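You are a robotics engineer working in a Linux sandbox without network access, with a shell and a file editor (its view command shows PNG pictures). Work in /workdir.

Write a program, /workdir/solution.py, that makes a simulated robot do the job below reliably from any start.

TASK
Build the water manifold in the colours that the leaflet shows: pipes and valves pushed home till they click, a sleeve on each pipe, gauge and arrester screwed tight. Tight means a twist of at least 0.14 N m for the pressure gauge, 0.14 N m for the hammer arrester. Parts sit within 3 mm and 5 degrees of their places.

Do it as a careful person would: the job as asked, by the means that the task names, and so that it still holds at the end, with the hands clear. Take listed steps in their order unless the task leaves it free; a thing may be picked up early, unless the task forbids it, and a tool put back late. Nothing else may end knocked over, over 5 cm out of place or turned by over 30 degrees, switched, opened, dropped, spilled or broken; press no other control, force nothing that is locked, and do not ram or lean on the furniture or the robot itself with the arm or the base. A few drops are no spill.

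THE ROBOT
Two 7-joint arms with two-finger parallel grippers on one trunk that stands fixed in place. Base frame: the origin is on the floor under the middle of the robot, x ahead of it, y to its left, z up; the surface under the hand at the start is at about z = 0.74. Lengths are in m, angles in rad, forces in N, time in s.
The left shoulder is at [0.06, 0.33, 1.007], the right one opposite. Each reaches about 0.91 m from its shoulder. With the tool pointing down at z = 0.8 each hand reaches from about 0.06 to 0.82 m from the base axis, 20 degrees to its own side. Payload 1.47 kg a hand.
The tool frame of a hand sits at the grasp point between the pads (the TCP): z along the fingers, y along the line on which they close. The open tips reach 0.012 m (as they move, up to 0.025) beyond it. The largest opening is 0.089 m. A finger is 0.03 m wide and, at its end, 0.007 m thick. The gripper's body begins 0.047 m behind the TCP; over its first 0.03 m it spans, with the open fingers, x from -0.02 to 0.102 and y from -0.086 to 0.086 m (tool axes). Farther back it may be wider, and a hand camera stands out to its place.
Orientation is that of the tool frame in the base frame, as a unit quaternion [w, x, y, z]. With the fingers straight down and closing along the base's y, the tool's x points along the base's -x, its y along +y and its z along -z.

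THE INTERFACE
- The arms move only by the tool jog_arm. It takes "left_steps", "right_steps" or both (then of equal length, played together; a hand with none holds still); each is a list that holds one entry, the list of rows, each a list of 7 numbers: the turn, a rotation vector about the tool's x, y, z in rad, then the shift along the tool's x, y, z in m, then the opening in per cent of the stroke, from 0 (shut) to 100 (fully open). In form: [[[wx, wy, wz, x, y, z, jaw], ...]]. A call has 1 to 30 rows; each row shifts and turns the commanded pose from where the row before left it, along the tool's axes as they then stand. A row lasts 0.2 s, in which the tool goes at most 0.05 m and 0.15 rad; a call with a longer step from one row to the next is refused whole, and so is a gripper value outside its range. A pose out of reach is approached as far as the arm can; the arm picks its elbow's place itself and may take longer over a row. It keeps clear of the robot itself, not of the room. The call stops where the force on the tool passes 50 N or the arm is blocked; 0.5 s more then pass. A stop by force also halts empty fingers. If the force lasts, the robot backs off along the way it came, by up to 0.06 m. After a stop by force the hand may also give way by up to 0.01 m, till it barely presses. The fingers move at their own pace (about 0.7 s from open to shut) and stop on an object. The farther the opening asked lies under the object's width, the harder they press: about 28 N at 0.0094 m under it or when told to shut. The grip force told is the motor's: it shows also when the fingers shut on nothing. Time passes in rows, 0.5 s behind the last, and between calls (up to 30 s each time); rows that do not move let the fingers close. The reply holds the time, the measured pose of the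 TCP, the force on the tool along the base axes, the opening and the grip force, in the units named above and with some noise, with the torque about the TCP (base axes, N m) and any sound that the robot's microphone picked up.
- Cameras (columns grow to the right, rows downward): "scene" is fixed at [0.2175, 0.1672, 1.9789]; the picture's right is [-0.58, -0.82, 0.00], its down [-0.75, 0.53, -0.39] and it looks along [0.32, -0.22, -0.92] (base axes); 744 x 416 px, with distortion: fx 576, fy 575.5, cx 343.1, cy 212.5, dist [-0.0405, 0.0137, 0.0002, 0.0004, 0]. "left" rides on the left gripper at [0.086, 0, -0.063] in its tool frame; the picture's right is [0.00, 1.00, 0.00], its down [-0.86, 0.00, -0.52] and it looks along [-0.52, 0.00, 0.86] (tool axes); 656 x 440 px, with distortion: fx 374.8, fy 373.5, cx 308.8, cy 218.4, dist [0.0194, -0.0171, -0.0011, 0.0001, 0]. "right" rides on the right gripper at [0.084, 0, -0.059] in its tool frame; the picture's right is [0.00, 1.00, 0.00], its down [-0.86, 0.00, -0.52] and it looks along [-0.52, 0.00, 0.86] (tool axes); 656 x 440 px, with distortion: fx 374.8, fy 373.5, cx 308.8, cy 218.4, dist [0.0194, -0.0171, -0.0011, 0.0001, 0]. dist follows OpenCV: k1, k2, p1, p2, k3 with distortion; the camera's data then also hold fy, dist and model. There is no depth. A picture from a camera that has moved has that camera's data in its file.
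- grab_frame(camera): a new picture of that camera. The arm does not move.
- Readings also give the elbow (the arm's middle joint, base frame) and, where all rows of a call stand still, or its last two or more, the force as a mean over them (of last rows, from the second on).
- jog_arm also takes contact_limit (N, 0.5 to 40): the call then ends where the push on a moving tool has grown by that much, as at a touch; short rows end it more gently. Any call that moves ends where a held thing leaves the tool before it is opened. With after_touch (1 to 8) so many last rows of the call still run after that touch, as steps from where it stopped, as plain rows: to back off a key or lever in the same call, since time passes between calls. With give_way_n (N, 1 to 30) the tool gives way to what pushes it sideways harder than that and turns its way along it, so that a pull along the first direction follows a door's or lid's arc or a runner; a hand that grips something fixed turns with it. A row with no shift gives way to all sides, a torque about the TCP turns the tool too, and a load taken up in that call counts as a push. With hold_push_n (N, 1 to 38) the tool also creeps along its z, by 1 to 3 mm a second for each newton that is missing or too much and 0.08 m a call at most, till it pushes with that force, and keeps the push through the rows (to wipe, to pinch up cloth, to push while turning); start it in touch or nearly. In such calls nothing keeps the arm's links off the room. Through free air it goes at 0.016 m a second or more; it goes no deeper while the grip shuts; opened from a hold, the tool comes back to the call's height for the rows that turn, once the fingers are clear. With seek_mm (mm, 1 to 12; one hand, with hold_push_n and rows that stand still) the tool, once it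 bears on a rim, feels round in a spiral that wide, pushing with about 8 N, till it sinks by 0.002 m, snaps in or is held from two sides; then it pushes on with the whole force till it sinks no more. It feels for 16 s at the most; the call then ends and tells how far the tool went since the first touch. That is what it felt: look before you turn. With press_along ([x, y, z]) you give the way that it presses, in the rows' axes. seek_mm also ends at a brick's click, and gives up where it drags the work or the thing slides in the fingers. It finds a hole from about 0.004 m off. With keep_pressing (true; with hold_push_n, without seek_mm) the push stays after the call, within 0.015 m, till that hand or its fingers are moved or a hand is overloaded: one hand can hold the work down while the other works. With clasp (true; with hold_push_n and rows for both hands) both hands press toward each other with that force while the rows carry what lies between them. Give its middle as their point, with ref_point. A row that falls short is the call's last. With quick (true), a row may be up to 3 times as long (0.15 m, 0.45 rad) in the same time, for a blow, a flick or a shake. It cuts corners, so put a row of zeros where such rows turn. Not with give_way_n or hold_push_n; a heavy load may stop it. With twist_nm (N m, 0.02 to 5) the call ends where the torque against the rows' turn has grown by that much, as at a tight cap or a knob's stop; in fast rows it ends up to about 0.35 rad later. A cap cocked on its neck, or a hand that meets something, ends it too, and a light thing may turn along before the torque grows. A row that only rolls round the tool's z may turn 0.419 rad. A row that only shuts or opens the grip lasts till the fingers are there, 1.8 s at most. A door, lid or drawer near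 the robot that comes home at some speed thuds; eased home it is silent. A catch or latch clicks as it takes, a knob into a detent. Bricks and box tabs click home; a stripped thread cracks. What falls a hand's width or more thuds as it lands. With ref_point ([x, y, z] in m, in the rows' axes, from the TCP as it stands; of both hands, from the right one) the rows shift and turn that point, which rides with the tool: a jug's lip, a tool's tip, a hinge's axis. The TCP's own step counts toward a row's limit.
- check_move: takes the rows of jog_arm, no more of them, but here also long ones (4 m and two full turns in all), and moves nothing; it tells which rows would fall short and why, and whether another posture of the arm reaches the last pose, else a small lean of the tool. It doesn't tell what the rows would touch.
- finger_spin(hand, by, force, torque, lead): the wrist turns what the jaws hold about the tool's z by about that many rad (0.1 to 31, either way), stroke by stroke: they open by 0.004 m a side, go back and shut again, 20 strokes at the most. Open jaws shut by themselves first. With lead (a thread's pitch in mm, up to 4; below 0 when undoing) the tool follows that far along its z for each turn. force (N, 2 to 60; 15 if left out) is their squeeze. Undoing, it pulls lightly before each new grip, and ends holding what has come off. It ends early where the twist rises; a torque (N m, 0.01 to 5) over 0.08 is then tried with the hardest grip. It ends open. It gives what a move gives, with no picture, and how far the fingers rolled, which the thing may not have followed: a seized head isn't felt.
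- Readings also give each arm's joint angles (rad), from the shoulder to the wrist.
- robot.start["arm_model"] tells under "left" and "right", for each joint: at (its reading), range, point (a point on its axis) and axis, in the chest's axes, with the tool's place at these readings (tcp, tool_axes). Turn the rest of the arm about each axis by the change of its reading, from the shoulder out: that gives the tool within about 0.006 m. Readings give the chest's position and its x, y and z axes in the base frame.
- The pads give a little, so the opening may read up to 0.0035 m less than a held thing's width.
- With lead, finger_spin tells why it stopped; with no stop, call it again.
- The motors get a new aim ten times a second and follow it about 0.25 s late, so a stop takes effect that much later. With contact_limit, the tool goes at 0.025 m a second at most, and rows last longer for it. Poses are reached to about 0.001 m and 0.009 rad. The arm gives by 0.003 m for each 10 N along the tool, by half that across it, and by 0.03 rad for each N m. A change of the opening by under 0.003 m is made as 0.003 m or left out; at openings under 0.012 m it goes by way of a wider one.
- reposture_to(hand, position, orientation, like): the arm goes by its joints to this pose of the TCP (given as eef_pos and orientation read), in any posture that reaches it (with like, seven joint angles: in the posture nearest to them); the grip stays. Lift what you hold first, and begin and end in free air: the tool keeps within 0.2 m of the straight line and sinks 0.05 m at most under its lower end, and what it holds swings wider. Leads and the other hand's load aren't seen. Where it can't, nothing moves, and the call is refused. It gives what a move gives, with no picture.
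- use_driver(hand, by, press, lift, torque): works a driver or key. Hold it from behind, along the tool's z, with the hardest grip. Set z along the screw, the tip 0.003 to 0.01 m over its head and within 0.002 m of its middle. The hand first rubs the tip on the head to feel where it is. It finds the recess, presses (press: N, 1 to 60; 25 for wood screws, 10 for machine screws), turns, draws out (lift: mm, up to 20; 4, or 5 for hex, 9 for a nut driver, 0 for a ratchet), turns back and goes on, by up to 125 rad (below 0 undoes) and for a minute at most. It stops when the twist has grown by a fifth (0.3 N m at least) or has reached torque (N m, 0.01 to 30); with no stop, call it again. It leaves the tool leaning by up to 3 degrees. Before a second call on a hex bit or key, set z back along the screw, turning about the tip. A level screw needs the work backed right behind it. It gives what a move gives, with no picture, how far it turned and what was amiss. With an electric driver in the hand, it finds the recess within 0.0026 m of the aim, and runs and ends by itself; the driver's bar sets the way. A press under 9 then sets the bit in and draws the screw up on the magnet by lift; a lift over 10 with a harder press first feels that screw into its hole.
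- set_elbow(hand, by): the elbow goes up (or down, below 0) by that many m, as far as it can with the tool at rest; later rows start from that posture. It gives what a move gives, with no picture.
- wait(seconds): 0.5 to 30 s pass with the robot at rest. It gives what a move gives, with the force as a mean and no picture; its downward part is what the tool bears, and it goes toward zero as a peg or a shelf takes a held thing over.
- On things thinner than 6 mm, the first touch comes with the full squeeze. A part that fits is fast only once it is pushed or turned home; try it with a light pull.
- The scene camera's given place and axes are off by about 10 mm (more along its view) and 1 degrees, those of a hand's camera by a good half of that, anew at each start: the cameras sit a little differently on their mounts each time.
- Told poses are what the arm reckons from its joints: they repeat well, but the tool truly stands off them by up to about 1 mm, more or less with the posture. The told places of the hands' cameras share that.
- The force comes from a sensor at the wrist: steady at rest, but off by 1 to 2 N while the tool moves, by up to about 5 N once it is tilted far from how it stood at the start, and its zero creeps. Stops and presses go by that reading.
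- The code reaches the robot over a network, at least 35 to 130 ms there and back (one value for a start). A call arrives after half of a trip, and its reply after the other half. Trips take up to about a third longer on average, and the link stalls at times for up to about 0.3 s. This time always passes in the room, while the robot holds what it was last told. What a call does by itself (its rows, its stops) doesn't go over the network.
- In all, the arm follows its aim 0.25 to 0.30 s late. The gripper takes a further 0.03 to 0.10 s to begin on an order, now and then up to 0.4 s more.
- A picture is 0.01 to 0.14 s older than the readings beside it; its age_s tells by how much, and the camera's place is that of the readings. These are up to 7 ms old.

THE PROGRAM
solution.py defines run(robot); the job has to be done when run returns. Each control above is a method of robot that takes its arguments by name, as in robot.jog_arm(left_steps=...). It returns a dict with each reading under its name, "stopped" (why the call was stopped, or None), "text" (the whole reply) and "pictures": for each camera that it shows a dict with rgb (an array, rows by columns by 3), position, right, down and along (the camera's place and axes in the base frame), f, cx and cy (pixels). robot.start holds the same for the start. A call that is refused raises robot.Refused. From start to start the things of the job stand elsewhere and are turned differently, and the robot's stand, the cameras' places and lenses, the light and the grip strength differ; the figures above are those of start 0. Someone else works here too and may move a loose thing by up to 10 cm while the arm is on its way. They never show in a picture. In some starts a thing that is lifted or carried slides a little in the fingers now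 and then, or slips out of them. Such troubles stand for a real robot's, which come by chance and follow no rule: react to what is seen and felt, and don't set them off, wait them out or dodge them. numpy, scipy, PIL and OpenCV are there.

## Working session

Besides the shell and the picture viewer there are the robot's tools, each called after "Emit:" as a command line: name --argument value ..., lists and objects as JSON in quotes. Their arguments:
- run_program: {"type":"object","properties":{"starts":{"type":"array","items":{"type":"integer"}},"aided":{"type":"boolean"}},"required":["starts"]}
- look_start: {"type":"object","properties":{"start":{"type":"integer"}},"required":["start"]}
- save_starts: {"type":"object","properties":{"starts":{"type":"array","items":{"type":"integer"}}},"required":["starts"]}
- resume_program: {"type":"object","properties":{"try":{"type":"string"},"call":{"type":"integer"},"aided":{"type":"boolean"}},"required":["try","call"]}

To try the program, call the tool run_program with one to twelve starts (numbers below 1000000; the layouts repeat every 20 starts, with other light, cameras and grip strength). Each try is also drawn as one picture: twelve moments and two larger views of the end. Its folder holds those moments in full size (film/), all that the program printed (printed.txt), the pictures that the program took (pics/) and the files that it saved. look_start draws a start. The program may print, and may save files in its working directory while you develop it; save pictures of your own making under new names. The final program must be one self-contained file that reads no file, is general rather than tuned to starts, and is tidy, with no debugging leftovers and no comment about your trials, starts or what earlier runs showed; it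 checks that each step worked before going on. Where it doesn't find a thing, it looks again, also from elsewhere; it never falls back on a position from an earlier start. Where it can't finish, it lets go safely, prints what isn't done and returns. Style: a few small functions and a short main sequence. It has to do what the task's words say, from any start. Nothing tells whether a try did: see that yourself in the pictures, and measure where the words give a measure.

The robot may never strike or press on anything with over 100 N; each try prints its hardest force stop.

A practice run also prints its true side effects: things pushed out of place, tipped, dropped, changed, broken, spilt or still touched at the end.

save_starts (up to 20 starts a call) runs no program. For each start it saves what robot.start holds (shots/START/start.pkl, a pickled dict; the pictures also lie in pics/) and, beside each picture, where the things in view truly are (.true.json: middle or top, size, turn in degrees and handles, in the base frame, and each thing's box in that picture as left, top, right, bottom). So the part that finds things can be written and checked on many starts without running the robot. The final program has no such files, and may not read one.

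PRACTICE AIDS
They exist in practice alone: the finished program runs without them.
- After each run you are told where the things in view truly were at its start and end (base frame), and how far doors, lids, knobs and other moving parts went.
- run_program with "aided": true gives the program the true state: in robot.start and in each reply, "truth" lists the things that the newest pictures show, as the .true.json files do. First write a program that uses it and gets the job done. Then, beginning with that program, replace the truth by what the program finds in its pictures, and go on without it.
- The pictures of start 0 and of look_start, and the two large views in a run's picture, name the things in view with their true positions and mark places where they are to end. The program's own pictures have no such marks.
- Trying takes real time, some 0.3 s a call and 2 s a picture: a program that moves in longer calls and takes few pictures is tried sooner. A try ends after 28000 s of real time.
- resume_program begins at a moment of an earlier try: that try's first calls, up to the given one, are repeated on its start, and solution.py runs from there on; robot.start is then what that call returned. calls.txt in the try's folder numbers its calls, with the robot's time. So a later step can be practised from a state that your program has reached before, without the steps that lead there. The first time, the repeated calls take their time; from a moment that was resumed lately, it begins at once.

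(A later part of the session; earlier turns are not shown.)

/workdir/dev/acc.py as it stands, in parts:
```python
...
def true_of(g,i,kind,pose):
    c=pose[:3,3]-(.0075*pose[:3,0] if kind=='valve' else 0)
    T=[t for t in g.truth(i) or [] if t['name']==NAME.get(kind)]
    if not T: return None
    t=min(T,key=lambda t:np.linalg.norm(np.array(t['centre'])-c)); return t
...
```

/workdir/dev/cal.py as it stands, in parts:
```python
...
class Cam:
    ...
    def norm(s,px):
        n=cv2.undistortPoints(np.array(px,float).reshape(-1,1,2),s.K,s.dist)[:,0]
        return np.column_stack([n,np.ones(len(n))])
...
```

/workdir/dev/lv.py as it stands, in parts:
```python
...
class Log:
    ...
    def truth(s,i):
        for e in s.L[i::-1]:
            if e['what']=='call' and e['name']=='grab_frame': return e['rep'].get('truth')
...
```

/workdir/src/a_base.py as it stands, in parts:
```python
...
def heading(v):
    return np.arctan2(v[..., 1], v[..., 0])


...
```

Emit:
run_program --starts '[1,2,3,9]' --aided true

```text
start 1: the program ran to its end; ended at 1999 s after 1127 calls; force stops 0; side effects: pex valve blue is still touched; picture: runs/014_start1/film.png
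truly, at the start (base frame, m): marker sleeve middle [0.487, 0.298, 0.75], turned 141.0 degrees; marker sleeve middle [0.829, 0.162, 0.75], turned 85.0 degrees; marker sleeve middle [0.498, -0.025, 0.75], turned 87.0 degrees; marker sleeve middle [0.702, 0.222, 0.75], turned -90.0 degrees; marker sleeve middle [0.428, 0.121, 0.75], turned -99.0 degrees; marker sleeve middle [0.787, 0.058, 0.75], turned -169.0 degrees; pipe stub middle [0.581, 0.271, 0.793], turned -94.0 degrees; pipe stub middle [0.577, 0.223, 0.793], turned -94.0 degrees; pipe stub middle [0.574, 0.175, 0.793], turned -94.0 degrees; pipe stub middle [0.637, 0.267, 0.793], turned -94.0 degrees; pipe stub middle [0.633, 0.219, 0.793], turned -94.0 degrees; pipe stub middle [0.63, 0.171, 0.793], turned -94.0 degrees; shut-off valve middle [0.767, -0.138, 0.751], turned -178.0 degrees; shut-off valve middle [0.432, -0.147, 0.751], turned -70.0 degrees; shut-off valve middle [0.625, -0.291, 0.775], turned -109.0 degrees; shut-off valve middle [0.614, -0.382, 0.751], turned -19.0 degrees
truly, at the end (base frame, m): marker sleeve middle [0.595, -0.02, 0.835], turned 102.0 degrees; marker sleeve middle [0.595, -0.08, 0.835], turned 4.0 degrees; marker sleeve middle [0.595, -0.14, 0.835], turned 60.0 degrees; marker sleeve middle [0.685, -0.02, 0.835], turned -122.0 degrees; marker sleeve middle [0.685, -0.08, 0.835], turned -125.0 degrees; marker sleeve middle [0.685, -0.14, 0.835], turned 145.0 degrees; pipe stub middle [0.595, -0.02, 0.846], turned 179.0 degrees; pipe stub middle [0.595, -0.08, 0.846], turned -80.0 degrees; pipe stub middle [0.595, -0.14, 0.846], turned -104.0 degrees; pipe stub middle [0.685, -0.02, 0.846], turned 117.0 degrees; pipe stub middle [0.685, -0.08, 0.846], turned -98.0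 degrees; pipe stub middle [0.685, -0.14, 0.846], turned -66.0 degrees; shut-off valve middle [0.587, -0.019, 0.902], turned -96.0 degrees; shut-off valve middle [0.549, -0.24, 0.918], turned 98.0 degrees; shut-off valve middle [0.625, -0.291, 0.775], turned -109.0 degrees; shut-off valve middle [0.677, -0.14, 0.902], turned -90.0 degrees
red valve: it sits badly in the fingers
red valve: it slipped out of the fingers
blue valve: it slipped out of the fingers
blue valve: it slipped out of the fingers
blue valve: it slipped out of the fingers
blue valve: the robot refused: it found no way there; nothing moved
blue valve: the robot refused: it found no way there; nothing moved
blue valve: the robot refused: it found no way there; nothing moved
blue valve: the robot refused: it found no way there; nothing moved
blue valve: the robot refused: it found no way there; nothing moved
blue valve: the robot refused: it found no way there; nothing moved
blue valve: the robot refused: it found no way there; nothing moved
blue valve: the robot refused: it found no way there; nothing moved
blue valve: the robot refused: it found no way there; nothing moved
blue valve: the robot refused: it found no way there; nothing moved
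blue valve: the robot refused: it found no way there; nothing moved
blue valve: the robot refused: it found no way there; nothing moved
blue valve: the robot refused: it found no way there; nothing moved
blue valve: the robot refused: it found no way there; nothing moved
blue valve: the robot refused: it found no way there; nothing moved
withdrawing: the robot refused: it found no way there; nothing moved
withdrawing: the robot refused: it found no way there; nothing moved
withdrawing: the robot refused: it found no way there; nothing moved
Not fitted: blue valve, blue valve

start 2: the program ran to its end; ended at 2302 s after 1286 calls; force stops 0; side effects: none; picture: runs/014_start2/film.png
truly, at the start (base frame, m): marker sleeve middle [0.775, -0.078, 0.75], turned 119.0 degrees; marker sleeve middle [0.446, 0.274, 0.75], turned 17.0 degrees; marker sleeve middle [0.614, 0.161, 0.75], turned 75.0 degrees; marker sleeve middle [0.737, 0.188, 0.75], turned 120.0 degrees; marker sleeve middle [0.727, 0.247, 0.75], turned 144.0 degrees; marker sleeve middle [0.687, 0.165, 0.75], turned 8.0 degrees; pipe stub middle [0.537, 0.325, 0.793], turned -91.0 degrees; pipe stub middle [0.535, 0.277, 0.793], turned -91.0 degrees; pipe stub middle [0.534, 0.229, 0.793], turned -91.0 degrees; pipe stub middle [0.593, 0.324, 0.793], turned -91.0 degrees; pipe stub middle [0.591, 0.276, 0.793], turned -91.0 degrees; pipe stub middle [0.59, 0.228, 0.793], turned -91.0 degrees; shut-off valve middle [0.391, -0.294, 0.751], turned -31.0 degrees; shut-off valve middle [0.569, -0.27, 0.751], turned 155.0 degrees; shut-off valve middle [0.858, -0.317, 0.751], turned -124.0 degrees; shut-off valve middle [0.909, -0.46, 0.751], turned 70.0 degrees
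truly, at the end (base frame, m): marker sleeve middle [0.685, 0.03, 0.835], turned 156.0 degrees; marker sleeve middle [0.595, -0.03, 0.835], turned -13.0 degrees; marker sleeve middle [0.595, -0.09, 0.835], turned -76.0 degrees; marker sleeve middle [0.595, 0.03, 0.835], turned 107.0 degrees; marker sleeve middle [0.685, -0.03, 0.835], turned 151.0 degrees; marker sleeve middle [0.685, -0.09, 0.835], turned -86.0 degrees; pipe stub middle [0.595, 0.03, 0.846], turned -49.0 degrees; pipe stub middle [0.595, -0.03, 0.846], turned -59.0 degrees; pipe stub middle [0.595, -0.09, 0.846], turned -131.0 degrees; pipe stub middle [0.685, 0.03, 0.846], turned -65.0 degrees; pipe stub middle [0.685, -0.09, 0.846], turned -165.0 degrees; shut-off valve middle [0.587, -0.031, 0.902], turned -81.0 degrees; shut-off valve middle [0.587, 0.03, 0.902], turned -90.0 degrees; shut-off valve middle [0.587, -0.09, 0.902], turned -92.0 degrees; shut-off valve middle [0.677, -0.09, 0.902], turned -93.0 degrees; shut-off valve middle [0.677, 0.03, 0.902], turned -88.0 degrees
red pipe: it does not go into its socket
blue valve: the robot refused: it found no way there; nothing moved
blue valve: it does not go into its socket
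blue valve: it is not where it was
blue valve: the robot refused: it found no way there; nothing moved
The manifold is built.

start 3: the program ran to its end; ended at 2162 s after 1164 calls; force stops 0; side effects: none; picture: runs/014_start3/film.png
truly, at the start (base frame, m): marker sleeve middle [0.462, 0.028, 0.75], turned -170.0 degrees; marker sleeve middle [0.438, 0.286, 0.75], turned 174.0 degrees; marker sleeve middle [0.762, -0.076, 0.75], turned 53.0 degrees; marker sleeve middle [0.804, 0.378, 0.75], turned 117.0 degrees; marker sleeve middle [0.728, 0.331, 0.75], turned 118.0 degrees; marker sleeve middle [0.572, 0.414, 0.75], turned 69.0 degrees; pipe stub middle [0.584, 0.27, 0.793], turned -89.0 degrees; pipe stub middle [0.585, 0.222, 0.793], turned -89.0 degrees; pipe stub middle [0.585, 0.174, 0.793], turned -89.0 degrees; pipe stub middle [0.64, 0.271, 0.793], turned -89.0 degrees; pipe stub middle [0.641, 0.223, 0.793], turned -89.0 degrees; pipe stub middle [0.641, 0.175, 0.793], turned -89.0 degrees; shut-off valve middle [0.402, -0.235, 0.751], turned 64.0 degrees; shut-off valve middle [0.465, -0.33, 0.751], turned 116.0 degrees; shut-off valve middle [0.756, -0.44, 0.751], turned -66.0 degrees; shut-off valve middle [0.592, -0.328, 0.751], turned 152.0 degrees
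truly, at the end (base frame, m): marker sleeve middle [0.685, 0.03, 0.835], turned 149.0 degrees; marker sleeve middle [0.685, -0.09, 0.835], turned -143.0 degrees; marker sleeve middle [0.595, -0.091, 0.835], turned 103.0 degrees; marker sleeve middle [0.595, 0.03, 0.835], turned 82.0 degrees; marker sleeve middle [0.685, -0.03, 0.835], turned 68.0 degrees; marker sleeve middle [0.595, -0.03, 0.835], turned 17.0 degrees; pipe stub middle [0.595, 0.03, 0.846], turned -62.0 degrees; pipe stub middle [0.595, -0.03, 0.846], turned -66.0 degrees; pipe stub middle [0.595, -0.09, 0.846], turned -134.0 degrees; pipe stub middle [0.685, 0.03, 0.846], turned -160.0 degrees; shut-off valve middle [0.43, 0.118, 0.775], turned 120.0 degrees; shut-off valve middle [0.465, -0.33, 0.751], turned 116.0 degrees; shut-off valve middle [0.756, -0.44, 0.751], turned -66.0 degrees; shut-off valve middle [0.677, -0.09, 0.902], turned -91.0 degrees; shut-off valve middle [0.677, 0.029, 0.902], turned -87.0 degrees; shut-off valve middle [0.677, -0.03, 0.902], turned -93.0 degrees
white sleeve: it is not where it was
blue valve: it does not go into its socket
blue valve: it slipped out of the fingers
blue valve: it slipped out of the fingers
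blue valve: it does not go into its socket
blue valve: it does not go into its socket
Traceback (most recent call last):
  File "solution.py", line 1626, in run
    try: _run(_Robot(robot))
         ~~~~^^^^^^^^^^^^^^^
  File "solution.py", line 1561, in run
    job.attempt(part, job.work_on, part)
    ~~~~~~~~~~~^^^^^^^^^^^^^^^^^^^^^^^^^
  File "solution.py", line 1541, in attempt
    self.survey()
    ~~~~~~~~~~~^^
  File "solution.py", line 1617, in _sv
    if _N[2] > _CAP: raise SystemError('too many surveys')
                     ^^^^^^^^^^^^^^^^^^^^^^^^^^^^^^^^^^^^^
SystemError: too many surveys

start 9: the program ran to its end; ended at 1637 s after 924 calls; force stops 0; side effects: none; picture: runs/014_start9/film.png
truly, at the start (base frame, m): marker sleeve middle [0.903, 0.284, 0.75], turned 81.0 degrees; marker sleeve middle [0.667, 0.52, 0.75], turned -2.0 degrees; marker sleeve middle [0.518, 0.069, 0.75], turned -173.0 degrees; marker sleeve middle [0.578, 0.56, 0.75], turned -176.0 degrees; marker sleeve middle [0.451, 0.123, 0.75], turned 43.0 degrees; marker sleeve middle [0.517, 0.247, 0.75], turned 25.0 degrees; pipe stub middle [0.612, 0.364, 0.793], turned -83.0 degrees; pipe stub middle [0.618, 0.316, 0.793], turned -83.0 degrees; pipe stub middle [0.623, 0.268, 0.793], turned -83.0 degrees; pipe stub middle [0.668, 0.37, 0.793], turned -83.0 degrees; pipe stub middle [0.673, 0.322, 0.793], turned -83.0 degrees; pipe stub middle [0.679, 0.275, 0.793], turned -83.0 degrees; shut-off valve middle [0.604, -0.303, 0.751], turned 96.0 degrees; shut-off valve middle [0.518, -0.094, 0.751], turned -63.0 degrees; shut-off valve middle [0.59, -0.391, 0.751], turned 115.0 degrees; shut-off valve middle [0.416, -0.151, 0.751], turned -150.0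 degrees
truly, at the end (base frame, m): marker sleeve middle [0.595, 0.13, 0.835], turned 94.0 degrees; marker sleeve middle [0.595, 0.07, 0.835], turned -47.0 degrees; marker sleeve middle [0.595, 0.01, 0.835], turned 42.0 degrees; marker sleeve middle [0.685, 0.13, 0.835], turned 121.0 degrees; marker sleeve middle [0.685, 0.07, 0.835], turned 59.0 degrees; marker sleeve middle [0.685, 0.01, 0.835], turned 18.0 degrees; pipe stub middle [0.595, 0.13, 0.846], turned -28.0 degrees; pipe stub middle [0.595, 0.07, 0.846], turned -76.0 degrees; pipe stub middle [0.595, 0.01, 0.846], turned -128.0 degrees; pipe stub middle [0.685, 0.07, 0.846], turned -102.0 degrees; shut-off valve middle [0.587, 0.07, 0.902], turned -91.0 degrees; shut-off valve middle [0.587, 0.13, 0.902], turned -91.0 degrees; shut-off valve middle [0.587, 0.009, 0.902], turned -87.0 degrees; shut-off valve middle [0.677, 0.07, 0.902], turned -90.0 degrees; shut-off valve middle [0.677, 0.13, 0.902], turned -91.0 degrees; shut-off valve middle [0.677, 0.01, 0.902], turned -88.0 degrees
The manifold is built.
```

```bash
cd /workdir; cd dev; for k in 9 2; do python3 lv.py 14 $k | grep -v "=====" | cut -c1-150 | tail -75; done
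```

```text
63    read_leaflet {'red': ['white', 'yellow', 'green'], 'blue': ['white', 'green', 'orange']}
63 -- red valve right stop [0.42  0.    0.754] z0.0 cost 4.4 w 41.0 op 57.0 grip [ -1. -18.  -7.] [-0.3   0.81  0.5 ]
82 -- gauge left final cost 0.3 w 50.0 op 66.0 grip [ 0.  0. 14.] [ 0. -0. -1.]
102    screw_tight True
105 -- arrester left stop [ 0.435 -0.285  0.792] z1.0 cost 4.1 w 26.0 op 42.0 grip [ 0. 17. -4.] [-0.   -0.87 -0.5 ]
127 -- arrester right final cost 0.0 w 26.0 op 42.0 grip [-0.  0. 48.] [-0. -0. -1.]
146    screw_tight True
149 -- red pipe left final cost 0.3 w 16.0 op 32.0 grip [-2. -1. 36.] [ 0.15  0.09 -0.98]
182    finish None
182 -- red pipe left final cost 0.2 w 16.0 op 32.0 grip [ 0.  0. 36.] [-0.  0. -1.]
217    finish None
217 -- red pipe left final cost 0.1 w 16.0 op 32.0 grip [ 0.  0. 36.] [-0.  0. -1.]
249    finish None
249 -- blue pipe left final cost 0.1 w 16.0 op 32.0 grip [-0. -0. 36.] [ 0.  0. -1.]
286    finish None
286 -- blue pipe left final cost 0.1 w 16.0 op 32.0 grip [ 0. -0. 36.] [ 0.  0. -1.]
320    finish None
320 -- blue pipe left final cost 0.0 w 16.0 op 32.0 grip [ 0.  0. 36.] [-0.  0. -1.]
352    finish None
352 -- white sleeve left final cost 0.6 w 23.0 op 39.0 grip [-0. -0. 16.] [-0.  0. -1.]
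371 -- yellow sleeve left final cost 0.6 w 23.0 op 39.0 grip [-0. -0. 16.] [-0.  0. -1.]
392 -- green sleeve left final cost 0.7 w 23.0 op 39.0 grip [ 0.  0. 16.] [ 0. -0. -1.]
412 -- white sleeve left final cost 3.3 w 23.0 op 39.0 grip [ 8.  8. 20.] [-0.5  -0.5  -0.71]
432 -- green sleeve left final cost 0.6 w 23.0 op 39.0 grip [ 0.  0. 16.] [-0. -0. -1.]
451 -- orange sleeve right final cost 0.9 w 23.0 op 39.0 grip [ 0.  0. 16.] [ 0. -0. -1.]
474 -- red valve right stop [0.435 0.135 0.775] z1.0 cost 2.1 w 41.0 op 57.0 grip [ -1. -17.   7.] [-0.3   0.81 -0.5 ]
496 -- red valve left final cost 0.3 w 27.0 op 43.0 grip [ 0.  0. 28.] [ 0. -0. -1.]
520 -- red valve left final cost 0.3 w 27.1 op 43.1 grip [ 0. -0. 28.] [-0. -0. -1.]
552    finish None
552 -- red valve left stop [0.435 0.255 0.775] z1.0 cost 2.3 w 41.0 op 57.0 grip [ -1. -17.  10.] [-0.24  0.66 -0.71]
575 -- red valve left final cost 0.4 w 27.0 op 43.0 grip [ 0.  0. 28.] [-0. -0. -1.]
608    finish None
608 -- red valve right stop [ 0.42  -0.195  0.775] z1.0 cost 2.5 w 41.0 op 57.0 grip [ -1. -17.  10.] [-0.24  0.66 -0.71]
631 -- red valve left final cost 0.7 w 27.1 op 43.1 grip [-3. -1. 28.] [ 0.16  0.06 -0.98]
666    finish None
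666 -- blue valve right stop [ 0.435 -0.045  0.775] z1.0 cost 2.4 w 41.0 op 57.0 grip [ -1. -17.  10.] [-0.24  0.66 -0.71]
689 -- blue valve left final cost 0.4 w 27.1 op 43.1 grip [-0. -0. 28.] [-0.  0. -1.]
726    finish None
726 -- blue valve right stop [0.435 0.165 0.775] z1.0 cost 2.3 w 41.0 op 57.0 grip [ -1. -18.   7.] [-0.3   0.81 -0.5 ]
750 -- blue valve left final cost 0.4 w 27.0 op 43.0 grip [ 0.  0. 28.] [ 0. -0. -1.]
774 -- blue valve left final cost 0.8 w 27.0 op 43.0 grip [-0.  0. 28.] [ 0. -0. -1.]
793 -- blue valve left final cost 0.8 w 27.0 op 43.0 grip [-0.  0. 28.] [ 0. -0. -1.]
812 -- blue valve left final cost 0.8 w 27.0 op 43.0 grip [-0.  0. 28.] [ 0. -0. -1.]
843    finish None
843 -- blue valve right stop [0.435 0.18  0.775] z1.0 cost 2.3 w 41.0 op 57.0 grip [ -1. -18.   7.] [-0.3   0.81 -0.5 ]
866 -- blue valve right final cost 0.4 w 27.1 op 43.1 grip [-0.  0. 28.] [ 0.  0. -1.]
888 -- blue valve left final cost 0.8 w 27.0 op 43.0 grip [-0.  0. 28.] [ 0. -0. -1.]
920    finish None
61    read_leaflet {'red': ['white', 'yellow', 'green'], 'blue': ['white', 'green', 'orange']}
61 -- gauge right stop [0.435 0.075 0.765] z0.0 cost 3.7 w 50.0 op 66.0 grip [  0.  -7. -18.] [0.   0.5  0.87]
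85 -- gauge right stop [0.39  0.15  0.774] z1.0 cost 2.0 w 50.0 op 66.0 grip [ -0. -12.   7.] [ 0.    0.87 -0.5 ]
111 -- gauge right final cost 0.0 w 50.0 op 66.0 grip [-0. -0. 14.] [ 0. -0. -1.]
130    screw_tight True
133 -- arrester left stop [0.39  0.15  0.753] z-0.0 cost 3.1 w 26.0 op 42.0 grip [ 0. 16.  5.] [-0. -1. -0.]
154 -- arrester left stop [ 0.465 -0.18   0.792] z1.0 cost 1.8 w 26.0 op 42.0 grip [ 0. 17. 13.] [-0.   -0.87 -0.5 ]
175 -- arrester right final cost 0.0 w 26.0 op 42.0 grip [ 0.  0. 48.] [-0. -0. -1.]
194    screw_tight True
197 -- red pipe left final cost 0.4 w 16.0 op 32.0 grip [ 0.  0. 36.] [ 0. -0. -1.]
231    finish None
231 -- red pipe left final cost 0.5 w 16.0 op 32.0 grip [ 1. -3. 36.] [-0.04  0.17 -0.98]
268    finish None
268 -- red pipe left final cost 0.4 w 16.0 op 32.0 grip [ 1.  3. 36.] [-0.04 -0.17 -0.98]
286   EXC work_on Setback('it does not go into its socket')
339 -- red pipe right final cost 0.2 w 16.0 op 32.0 grip [ 0.  0. 36.] [ 0. -0. -1.]
372    finish None
372 -- blue pipe left final cost 0.1 w 16.0 op 32.0 grip [-0. -0. 36.] [ 0. -0. -1.]
409    finish None
409 -- blue pipe left final cost 0.1 w 16.0 op 32.0 grip [-0.  0. 36.] [ 0.  0. -1.]
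445    finish None
445 -- blue pipe left final cost 0.0 w 16.0 op 32.0 grip [-0.  0. 36.] [ 0.  0. -1.]
477    finish None
477 -- white sleeve right final cost 1.4 w 23.0 op 39.0 grip [ 0.  3. 18.] [-0.   -0.17 -0.98]
499 -- yellow sleeve left final cost 0.8 w 23.0 op 39.0 grip [-2.  2. 18.] [ 0.12 -0.12 -0.98]
521 -- green sleeve left final cost 1.0 w 23.0 op 39.0 grip [-1. -2. 18.] [ 0.09  0.15 -0.98]
541 -- white sleeve left final cost 0.6 w 23.0 op 39.0 grip [ 0. -0. 16.] [-0. -0. -1.]
560 -- green sleeve left final cost 0.6 w 23.0 op 39.0 grip [-0.  0. 16.] [ 0. -0. -1.]
579 -- orange sleeve left final cost 0.9 w 23.0 op 39.0 grip [-0. -0. 16.] [-0.  0. -1.]
598 -- red valve right stop [0.42  0.12  0.775] z1.0 cost 2.3 w 41.0 op 57.0 grip [ -1. -18.   7.] [-0.3   0.81 -0.5 ]
621 -- red valve left final cost 0.4 w 27.0 op 43.0 grip [-0.  0. 28.] [ 0. -0. -1.]
656    finish None
656 -- red valve right stop [0.405 0.135 0.775] z1.0 cost 2.5 w 41.0 op 57.0 grip [ -1. -18.   7.] [-0.3   0.81 -0.5 ]
681 -- red valve left final cost 0.7 w 27.0 op 43.0 grip [-3.  0. 28.] [ 0.17 -0.   -0.98]
719    finish None
719 -- red valve right stop [0.435 0.    0.754] z-0.0 cost 4.3 w 41.0 op 57.0 grip [ -1. -17. -10.] [-0.24  0.66  0.71]
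741 -- red valve right stop [0.39  0.165 0.775] z1.0 cost 2.5 w 41.0 op 57.0 grip [ -1. -17.   7.] [-0.3   0.81 -0.5 ]
765 -- red valve right final cost 0.6 w 27.1 op 43.1 grip [-0.  0. 28.] [ 0.  0. -1.]
799    finish None
799 -- blue valve right stop [0.42  0.12  0.775] z1.0 cost 2.4 w 41.0 op 57.0 grip [-1. 18.  7.] [-0.3  -0.81 -0.5 ]
814 REFUSED it found no way there; nothing moved
814   EXC set_down Setback('the robot refused: it found no way there; nothing moved')
814   EXC work_on Setback('the robot refused: it found no way there; nothing moved')
869 -- blue valve right stop [0.42  0.12  0.775] z1.0 cost 2.5 w 41.0 op 57.0 grip [-1. 17.  7.] [-0.3  -0.81 -0.5 ]
890 -- blue valve left final cost 0.7 w 27.1 op 43.1 grip [ 3.  1. 28.] [-0.16 -0.06 -0.98]
910   EXC work_on Setback('it does not go into its socket')
965 -- blue valve right stop [0.435 0.03  0.768] z-0.0 cost 4.7 w 27.1 op 43.1 grip [  5.  -2. -15.] [-0.32  0.12  0.94]
987   EXC confirm Setback('it is not where it was')
987   EXC work_on Setback('it is not where it was')
1035 -- blue valve right stop [0.42  0.12  0.775] z1.0 cost 2.9 w 40.7 op 56.7 grip [ -1. -18.  19.] [-0.3   0.81 -0.5 ]
1047 REFUSED it found no way there; nothing moved
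1047   EXC set_down Setback('the robot refused: it found no way there; nothing moved')
1047   EXC work_on Setback('the robot refused: it found no way there; nothing moved')
1101 -- blue valve right stop [0.39  0.195 0.775] z1.0 cost 3.4 w 27.1 op 43.1 grip [  6. -16.  35.] [-0.3   0.81 -0.5 ]
1122 -- blue valve right final cost 0.8 w 27.0 op 43.0 grip [-3.  0. 28.] [ 0.17 -0.   -0.98]
1155    finish None
1155 -- blue valve right stop [0.405 0.135 0.775] z1.0 cost 3.0 w 41.0 op 57.0 grip [ -1. -18.   7.] [-0.3   0.81 -0.5 ]
1176 -- blue valve left final cost 0.6 w 27.0 op 43.0 grip [ 0.  0. 28.] [-0. -0. -1.]
1199 -- blue valve right final cost 1.0 w 27.0 op 43.0 grip [-0.  0. 28.] [-0. -0. -1.]
1231    finish None
1231 -- blue valve right stop [ 0.435 -0.27   0.775] z1.0 cost 3.8 w 27.1 op 43.1 grip [  7. -19.  38.] [-0.3   0.81 -0.5 ]
1251 -- blue valve right final cost 0.6 w 27.0 op 43.0 grip [-0.  0. 28.] [ 0. -0. -1.]
1283    finish None
```

View /workdir/runs/014_start9/film.png

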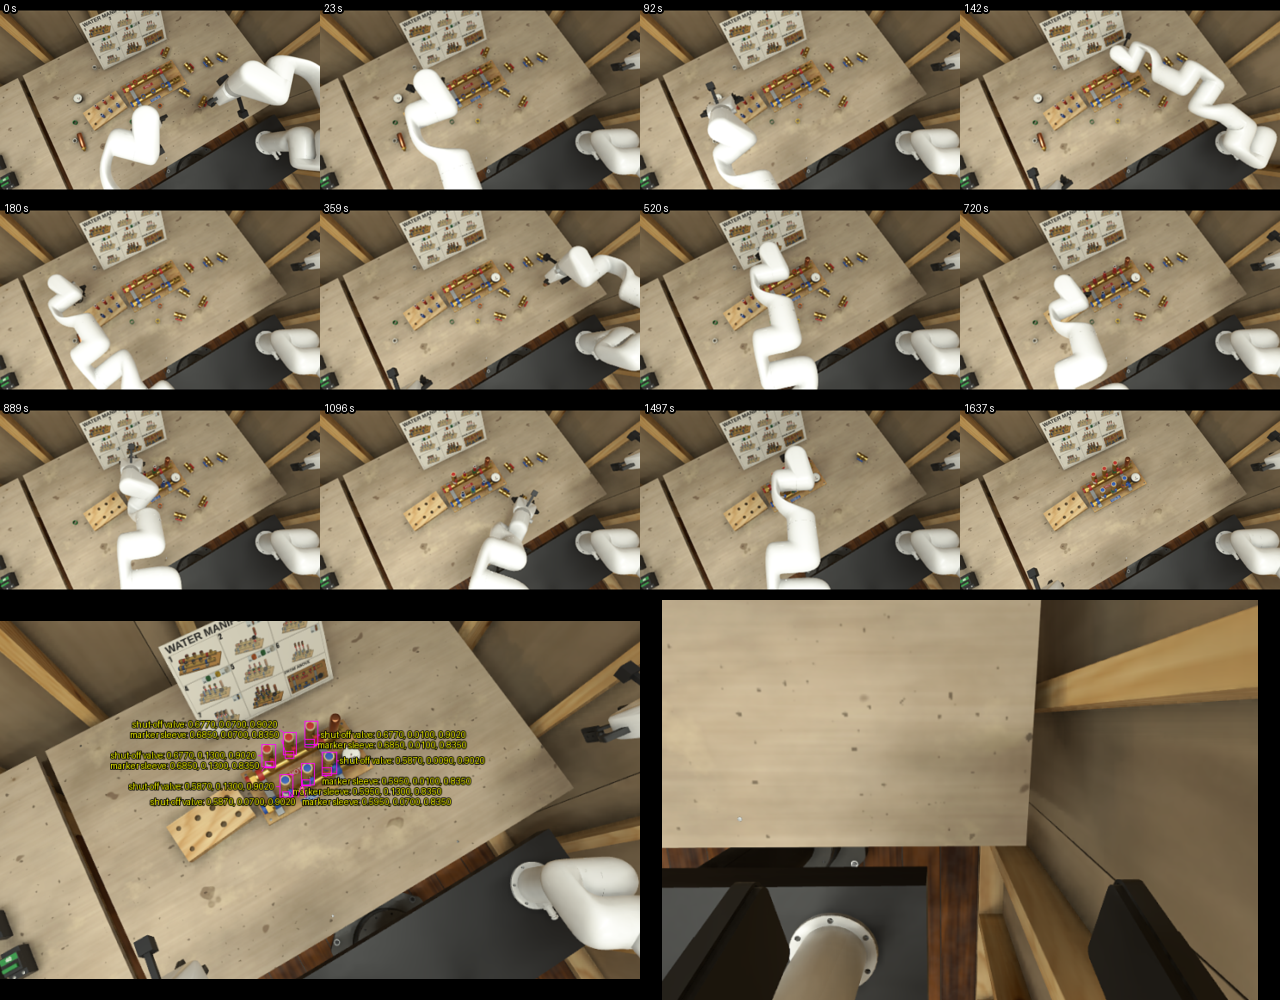

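```bash
cd /workdir/dev; for k in 1 3; do python3 lv.py 14 $k | grep -v "=====\|finish\|REFUSED\|pipe left final\|sleeve left final\|EXC work_on Setback('the robot" | cut -c1-150 | head -60; done; python3 lv.py 14 2 800 816 | cut -c1-200
```

```text
58    read_leaflet {'red': ['white', 'yellow', 'green'], 'blue': ['white', 'green', 'orange']}
58 -- blue valve right stop [ 0.39  -0.015  0.754] z0.0 cost 4.3 w 70.4 op 86.4 grip [ 2. -9.  0.] [-0.17  0.98 -0.  ]
77 -- gauge right final cost 0.1 w 50.0 op 66.0 grip [ 0. -0. 14.] [ 0.  0. -1.]
95    screw_tight True
98 -- arrester left stop [0.42  0.225 0.792] z1.0 cost 2.2 w 26.0 op 42.0 grip [-0. 17. 40.] [ 0.   -0.87 -0.5 ]
118 -- arrester right final cost 0.0 w 26.0 op 42.0 grip [-0. -0. 48.] [-0.  0. -1.]
137    screw_tight True
216 -- red pipe right final cost 0.4 w 16.0 op 32.0 grip [-3. -1. 36.] [ 0.17  0.04 -0.98]
319 -- blue pipe right final cost 0.1 w 16.0 op 32.0 grip [ 2.  1. 36.] [-0.15 -0.09 -0.98]
376 -- yellow sleeve right final cost 0.6 w 23.0 op 39.0 grip [ 0.  0. 16.] [-0. -0. -1.]
457 -- orange sleeve right final cost 0.7 w 23.0 op 39.0 grip [ 0. -0. 16.] [-0.  0. -1.]
477 -- red valve left stop [0.435 0.12  0.775] z1.0 cost 2.6 w 27.1 op 43.1 grip [  6. -16.  38.] [-0.24  0.66 -0.71]
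500 -- red valve right final cost 0.4 w 27.1 op 43.1 grip [-3. -1. 28.] [ 0.16  0.06 -0.98]
514   EXC work_on Setback('it sits badly in the fingers')
570 -- red valve right final cost 0.6 w 27.0 op 43.0 grip [-3.  0. 28.] [ 0.17 -0.   -0.98]
592 -- red valve right final cost 0.6 w 27.1 op 43.1 grip [-3. -1. 28.] [ 0.16  0.06 -0.98]
625 -- red valve right stop [0.435 0.12  0.754] z0.0 cost 3.9 w 41.0 op 57.0 grip [ -2. -16.  -3.] [-0.34  0.93  0.17]
645 -- red valve left stop [0.435 0.12  0.775] z1.0 cost 2.7 w 41.0 op 57.0 grip [ -1. -17.  10.] [-0.24  0.66 -0.71]
655   EXC take Setback('it slipped out of the fingers')
655   EXC work_on Setback('it slipped out of the fingers')
704 -- red valve left stop [0.435 0.12  0.775] z1.0 cost 3.1 w 40.7 op 56.7 grip [ -1. -17.  22.] [-0.24  0.66 -0.71]
725 -- red valve right final cost 0.7 w 27.0 op 43.0 grip [-0.  0. 28.] [ 0. -0. -1.]
760 -- red valve right stop [ 0.405 -0.45   0.775] z1.0 cost 2.6 w 41.0 op 57.0 grip [ -1. -17.  10.] [-0.24  0.66 -0.71]
781 -- red valve right final cost 0.6 w 27.0 op 43.0 grip [ 0.  0. 28.] [ 0. -0. -1.]
812 -- blue valve right stop [0.435 0.255 0.775] z1.0 cost 2.2 w 42.1 op 58.1 grip [ -5. -17.   7.] [-0.15  0.85 -0.5 ]
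823   EXC set_down Setback('it slipped out of the fingers')
823   EXC work_on Setback('it slipped out of the fingers')
873 -- blue valve left stop [ 0.435 -0.285  0.768] z-0.0 cost 4.1 w 27.1 op 43.1 grip [  7.   3. -14.] [-0.47 -0.17  0.87]
884   EXC set_down Setback('it slipped out of the fingers')
884   EXC work_on Setback('it slipped out of the fingers')
930 -- blue valve left stop [ 0.435 -0.015  0.775] z1.0 cost 3.4 w 27.1 op 43.1 grip [  5. -15.  38.] [-0.24  0.66 -0.71]
952 -- blue valve left final cost 0.7 w 27.1 op 43.1 grip [-3.  1. 28.] [ 0.16 -0.06 -0.98]
985 -- blue valve left stop [ 0.435 -0.255  0.775] z1.0 cost 2.5 w 41.0 op 57.0 grip [ -1. -18.   7.] [-0.3   0.81 -0.5 ]
1005 -- blue valve left final cost 0.6 w 27.0 op 43.0 grip [ 0. -0. 28.] [ 0.  0. -1.]
1015   EXC work_on Setback('it slipped out of the fingers')
1064 -- blue valve right stop [ 0.435 -0.255  0.754] z-0.0 cost 4.9 w 27.1 op 43.1 grip [-21.  -7.  23.] [0.93 0.32 0.17]
1075   EXC set_down Setback('the robot refused: it found no way there; nothing moved')
1079   EXC set_down Setback('the robot refused: it found no way there; nothing moved')
1079   EXC empty_hands Setback('the robot refused: it found no way there; nothing moved')
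1082   EXC set_down Setback('the robot refused: it found no way there; nothing moved')
1082   EXC empty_hands Setback('the robot refused: it found no way there; nothing moved')
1085   EXC set_down Setback('the robot refused: it found no way there; nothing moved')
1085   EXC empty_hands Setback('the robot refused: it found no way there; nothing moved')
1088   EXC set_down Setback('the robot refused: it found no way there; nothing moved')
1088   EXC empty_hands Setback('the robot refused: it found no way there; nothing moved')
1091   EXC set_down Setback('the robot refused: it found no way there; nothing moved')
1091   EXC empty_hands Setback('the robot refused: it found no way there; nothing moved')
1094   EXC set_down Setback('the robot refused: it found no way there; nothing moved')
1094   EXC empty_hands Setback('the robot refused: it found no way there; nothing moved')
1097   EXC set_down Setback('the robot refused: it found no way there; nothing moved')
1097   EXC empty_hands Setback('the robot refused: it found no way there; nothing moved')
1100   EXC set_down Setback('the robot refused: it found no way there; nothing moved')
1100   EXC empty_hands Setback('the robot refused: it found no way there; nothing moved')
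1103   EXC set_down Setback('the robot refused: it found no way there; nothing moved')
1103   EXC empty_hands Setback('the robot refused: it found no way there; nothing moved')
1106   EXC set_down Setback('the robot refused: it found no way there; nothing moved')
1106   EXC empty_hands Setback('the robot refused: it found no way there; nothing moved')
1109   EXC set_down Setback('the robot refused: it found no way there; nothing moved')
1109   EXC empty_hands Setback('the robot refused: it found no way there; nothing moved')
1112   EXC set_down Setback('the robot refused: it found no way there; nothing moved')
61    read_leaflet {'red': ['white', 'yellow', 'green'], 'blue': ['white', 'green', 'orange']}
61 -- orange sleeve right stop [0.435 0.15  0.75 ] z1.0 cost 1.7 w 23.0 op 39.0 grip [-2. -1. 18.] [ 0.15  0.09 -0.98]
82 -- gauge left stop [ 0.435 -0.105  0.774] z1.0 cost 1.4 w 50.0 op 66.0 grip [-2. -1. 13.] [ 0.15  0.09 -0.98]
103 -- gauge right final cost 0.0 w 50.0 op 66.0 grip [-0. -0. 14.] [ 0.  0. -1.]
122    screw_tight True
125 -- arrester left stop [ 0.435 -0.105  0.792] z1.0 cost 2.8 w 26.0 op 42.0 grip [ 0. 17. 13.] [-0.   -0.87 -0.5 ]
148 -- arrester right final cost 0.0 w 26.0 op 42.0 grip [-0. -0. 48.] [-0. -0. -1.]
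167    screw_tight True
387   EXC confirm Setback('it is not where it was')
387   EXC take Setback('it is not where it was')
387   EXC work_on Setback('it is not where it was')
434 -- white sleeve right final cost 0.8 w 23.0 op 39.0 grip [-3. -0. 18.] [ 0.17 -0.   -0.98]
531 -- orange sleeve right final cost 0.6 w 23.0 op 39.0 grip [-0.  0. 16.] [ 0. -0. -1.]
552 -- red valve right stop [0.435 0.12  0.754] z0.0 cost 3.6 w 41.0 op 57.0 grip [ -1. -16.  -0.] [-0.34  0.94 -0.  ]
572 -- red valve right stop [0.435 0.03  0.775] z1.0 cost 2.3 w 41.0 op 57.0 grip [ -1. -17.  10.] [-0.24  0.66 -0.71]
593 -- red valve left final cost 0.5 w 27.1 op 43.1 grip [-3. -1. 28.] [ 0.16  0.06 -0.98]
629 -- red valve right stop [0.435 0.15  0.775] z1.0 cost 2.7 w 41.0 op 57.0 grip [ -1. -18.   7.] [-0.3   0.81 -0.5 ]
653 -- red valve left final cost 0.6 w 27.0 op 43.0 grip [-3.  0. 28.] [ 0.17 -0.   -0.98]
691 -- red valve right stop [0.435 0.09  0.775] z1.0 cost 5.3 w 27.1 op 43.1 grip [  7. -19.  38.] [-0.3   0.81 -0.5 ]
716 -- red valve right final cost 0.6 w 27.1 op 43.1 grip [ 0. -0. 28.] [ 0.  0. -1.]
740 -- red valve right final cost 0.7 w 27.0 op 43.0 grip [-0.  0. 43.] [-0. -0. -1.]
775 -- blue valve left stop [ 0.435 -0.15   0.775] z1.0 cost 2.4 w 41.0 op 57.0 grip [-1. 18.  7.] [-0.3  -0.81 -0.5 ]
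797 -- blue valve left final cost 0.3 w 27.1 op 43.1 grip [-0. -0. 28.] [-0.  0. -1.]
814   EXC work_on Setback('it does not go into its socket')
873 -- blue valve right stop [0.435 0.12  0.769] z0.0 cost 4.3 w 27.0 op 43.0 grip [  8.  -0. -14.] [-0.5  -0.    0.87]
895 -- blue valve left stop [ 0.435 -0.06   0.775] z1.0 cost 2.8 w 27.0 op 43.0 grip [ 8.  0. 14.] [-0.5  -0.   -0.87]
918 -- blue valve left final cost 0.4 w 27.0 op 43.0 grip [-0.  0. 28.] [ 0. -0. -1.]
927   EXC work_on Setback('it slipped out of the fingers')
977 -- blue valve right stop [0.435 0.12  0.775] z1.0 cost 2.8 w 41.0 op 57.0 grip [-1. 18.  7.] [-0.3  -0.81 -0.5 ]
990   EXC set_down Setback('it slipped out of the fingers')
990   EXC work_on Setback('it slipped out of the fingers')
1039 -- blue valve right stop [0.435 0.21  0.775] z1.0 cost 3.1 w 41.0 op 57.0 grip [-1. 18.  7.] [-0.3  -0.81 -0.5 ]
1062 -- blue valve right final cost 0.8 w 27.1 op 43.1 grip [ 3. -1. 28.] [-0.16  0.06 -0.98]
1080   EXC work_on Setback('it does not go into its socket')
1138 -- blue valve right final cost 0.6 w 27.1 op 43.1 grip [-0.  0. 28.] [ 0. -0. -1.]
1153   EXC work_on Setback('it does not go into its socket')
800 1556s r jog 1r [0. 0. 0.]  [683.2 -90.1 981.8] y-30 l-0 F [-1.  0. -0.] o88.8 
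801 1558s r rep   [ 667.8 -109.7 1016.7] y-89 l12 F [-1. -0. -1.] o88.8 
802 1560s r rep   [ 649.  -138.7 1049.7] y-148 l14 F [-1. -1. -1.] o88.8 
803 1562s r rep   [ 627.6 -193.6  962.5] y137 l-14 F [ 0. -1. -1.] o88.8 
804 1564s r rep   [ 565.5 -277.6  869.4] y66 l-31 F [ 0. -1. -1.] o88.8 
805 1565s r rep   [ 566.5 -277.1  829.9] y66 l-30 F [ 0. -2. -1.] o88.8 
806 1566s r jog 1r [0. 0. 0.]  [ 566.  -276.8  829.7] y66 l-30 F [ 0. -1. -1.] o88.8 
807   PIC 1565
807     settle 0.63 [ 0.3 -0.1  0. ]
807    confirm 0.000435574597056565
808 1568s r jog 5r [-0.1 -0.3  0. ]  [ 566.1 -276.9  829.7] y66 l-30 F [ 0. -1. -1.] o56.8 
809 1572s r jog 13r [30.  0. 52.] {'contact_limit': 4} [ 565.9 -276.1  769.1] y66 l-30 F [ 0. -1. -1.] o56.8 
810 1573s r jog 1r [0. 0. 0.]  [ 566.3 -276.7  769.5] y66 l-30 F [-0. -1. -1.] o42.9 
811 1575s r jog 4r [-30.2  -0.3 -51.8]  [ 565.8 -277.   828.9] y66 l-30 F [ 0. -1. -2.] o42.9 
812 1576s r rep   [ 565.9 -276.6  868.3] y66 l-31 F [ 0. -1. -2.] o42.9 
813 1578s r rep   [ 560.  -120.8 1011.1] y144 l20 F [ 2. -1. -2.] o42.9 
814 REFUSED it found no way there; nothing moved
814   EXC set_down Setback('the robot refused: it found no way there; nothing moved')
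814   EXC work_on Setback('the robot refused: it found no way there; nothing moved')
815 1580s l jog 1r [-0.1  0.2 -0.6]  [ 329.8  480.1 1100.4] y-180 l17 F [ 0. -0. -1.] o0.0 
816 1581s r jog 1r [-0.7 -0.5 -0.4]  [ 559.6 -121.1 1011.2] y144 l20 F [ 2. -1. -2.] o42.9 
```

```bash
cd /workdir/dev; cat > yaw.py <<'E'
from lv import *
from acc import true_of
def yaw(T): return np.degrees(heading(T[:3,0]))
for k in eval(sys.argv[2]):
    g=Log(sys.argv[1],k)
    for i,e in enumerate(g.L):
        if e['what']=='in' and e['name'] in('confirm','measure_grip'):
            j=next(j for j in range(i+1,len(g.L)) if g.L[j]['what'] in('out','exc') and g.L[j]['name']==e['name']); o=g.L[j]; h=e['args'][0]
            S=[x for x in g.L[i:j] if x['what']=='settle']
            kind=e['args'][1].split()[-1] if e['name']=='confirm' else e['state'][e['arms'][h]['held']][0]
            a,b=S[0]['a'],S[0]['b']
            if kind!='valve' or a[2,2]<.97: continue
            t=true_of(g,j,kind,a)
            if t and np.linalg.norm(np.array(t['centre'])-a[:3,3])>.02: t=None
            T=o['arms'][h]['pose']
            print(k,S[0]['n'],h[0],e['name'][:4],'z%.0f'%(a[2,3]*1000),'cam%.0f'%((np.degrees(heading(T[:3,0]))-yaw(a)+180)%360-180),'prior %.1f'%yaw(a),*['-> %.1f (%.2f)'%(yaw(s['b']),s['like']) for s in S],*(('TRUE',(t['turn']+90+180)%360-180,'tilt',t['tilt'],np.round((b[:3,3]-.0075*b[:3,0]-t['centre'])*1000,1)) if t else ()))
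E
python3 - <<'E'
from lv import *
g=Log(14,9); print(g.truth(len(g.L)-1)[:1])
E
python3 yaw.py 14 "[9,2]"
```

```text
[{'name': 'marker sleeve', 'centre': [0.595, 0.13, 0.835], 'size': [0.024, 0.022, 0.02], 'yaw': 94.0, 'tilt': 0, 'foot_top_z': [0.825, 0.845]}]Traceback (most recent call last):
  File "/workdir/dev/yaw.py", line 16, in <module>
    print(k,S[0]['n'],h[0],e['name'][:4],'z%.0f'%(a[2,3]*1000),'cam%.0f'%((np.degrees(heading(T[:3,0]))-yaw(a)+180)%360-180),'prior %.1f'%yaw(a),*['-> %.1f (%.2f)'%(yaw(s['b']),s['like']) for s in S],*(('TRUE',(t['turn']+90+180)%360-180,'tilt',t['tilt'],np.round((b[:3,3]-.0075*b[:3,0]-t['centre'])*1000,1)) if t else ()))
                                                                                                                                                                                                                   ~^^^^^^^^
KeyError: 'turn'
```

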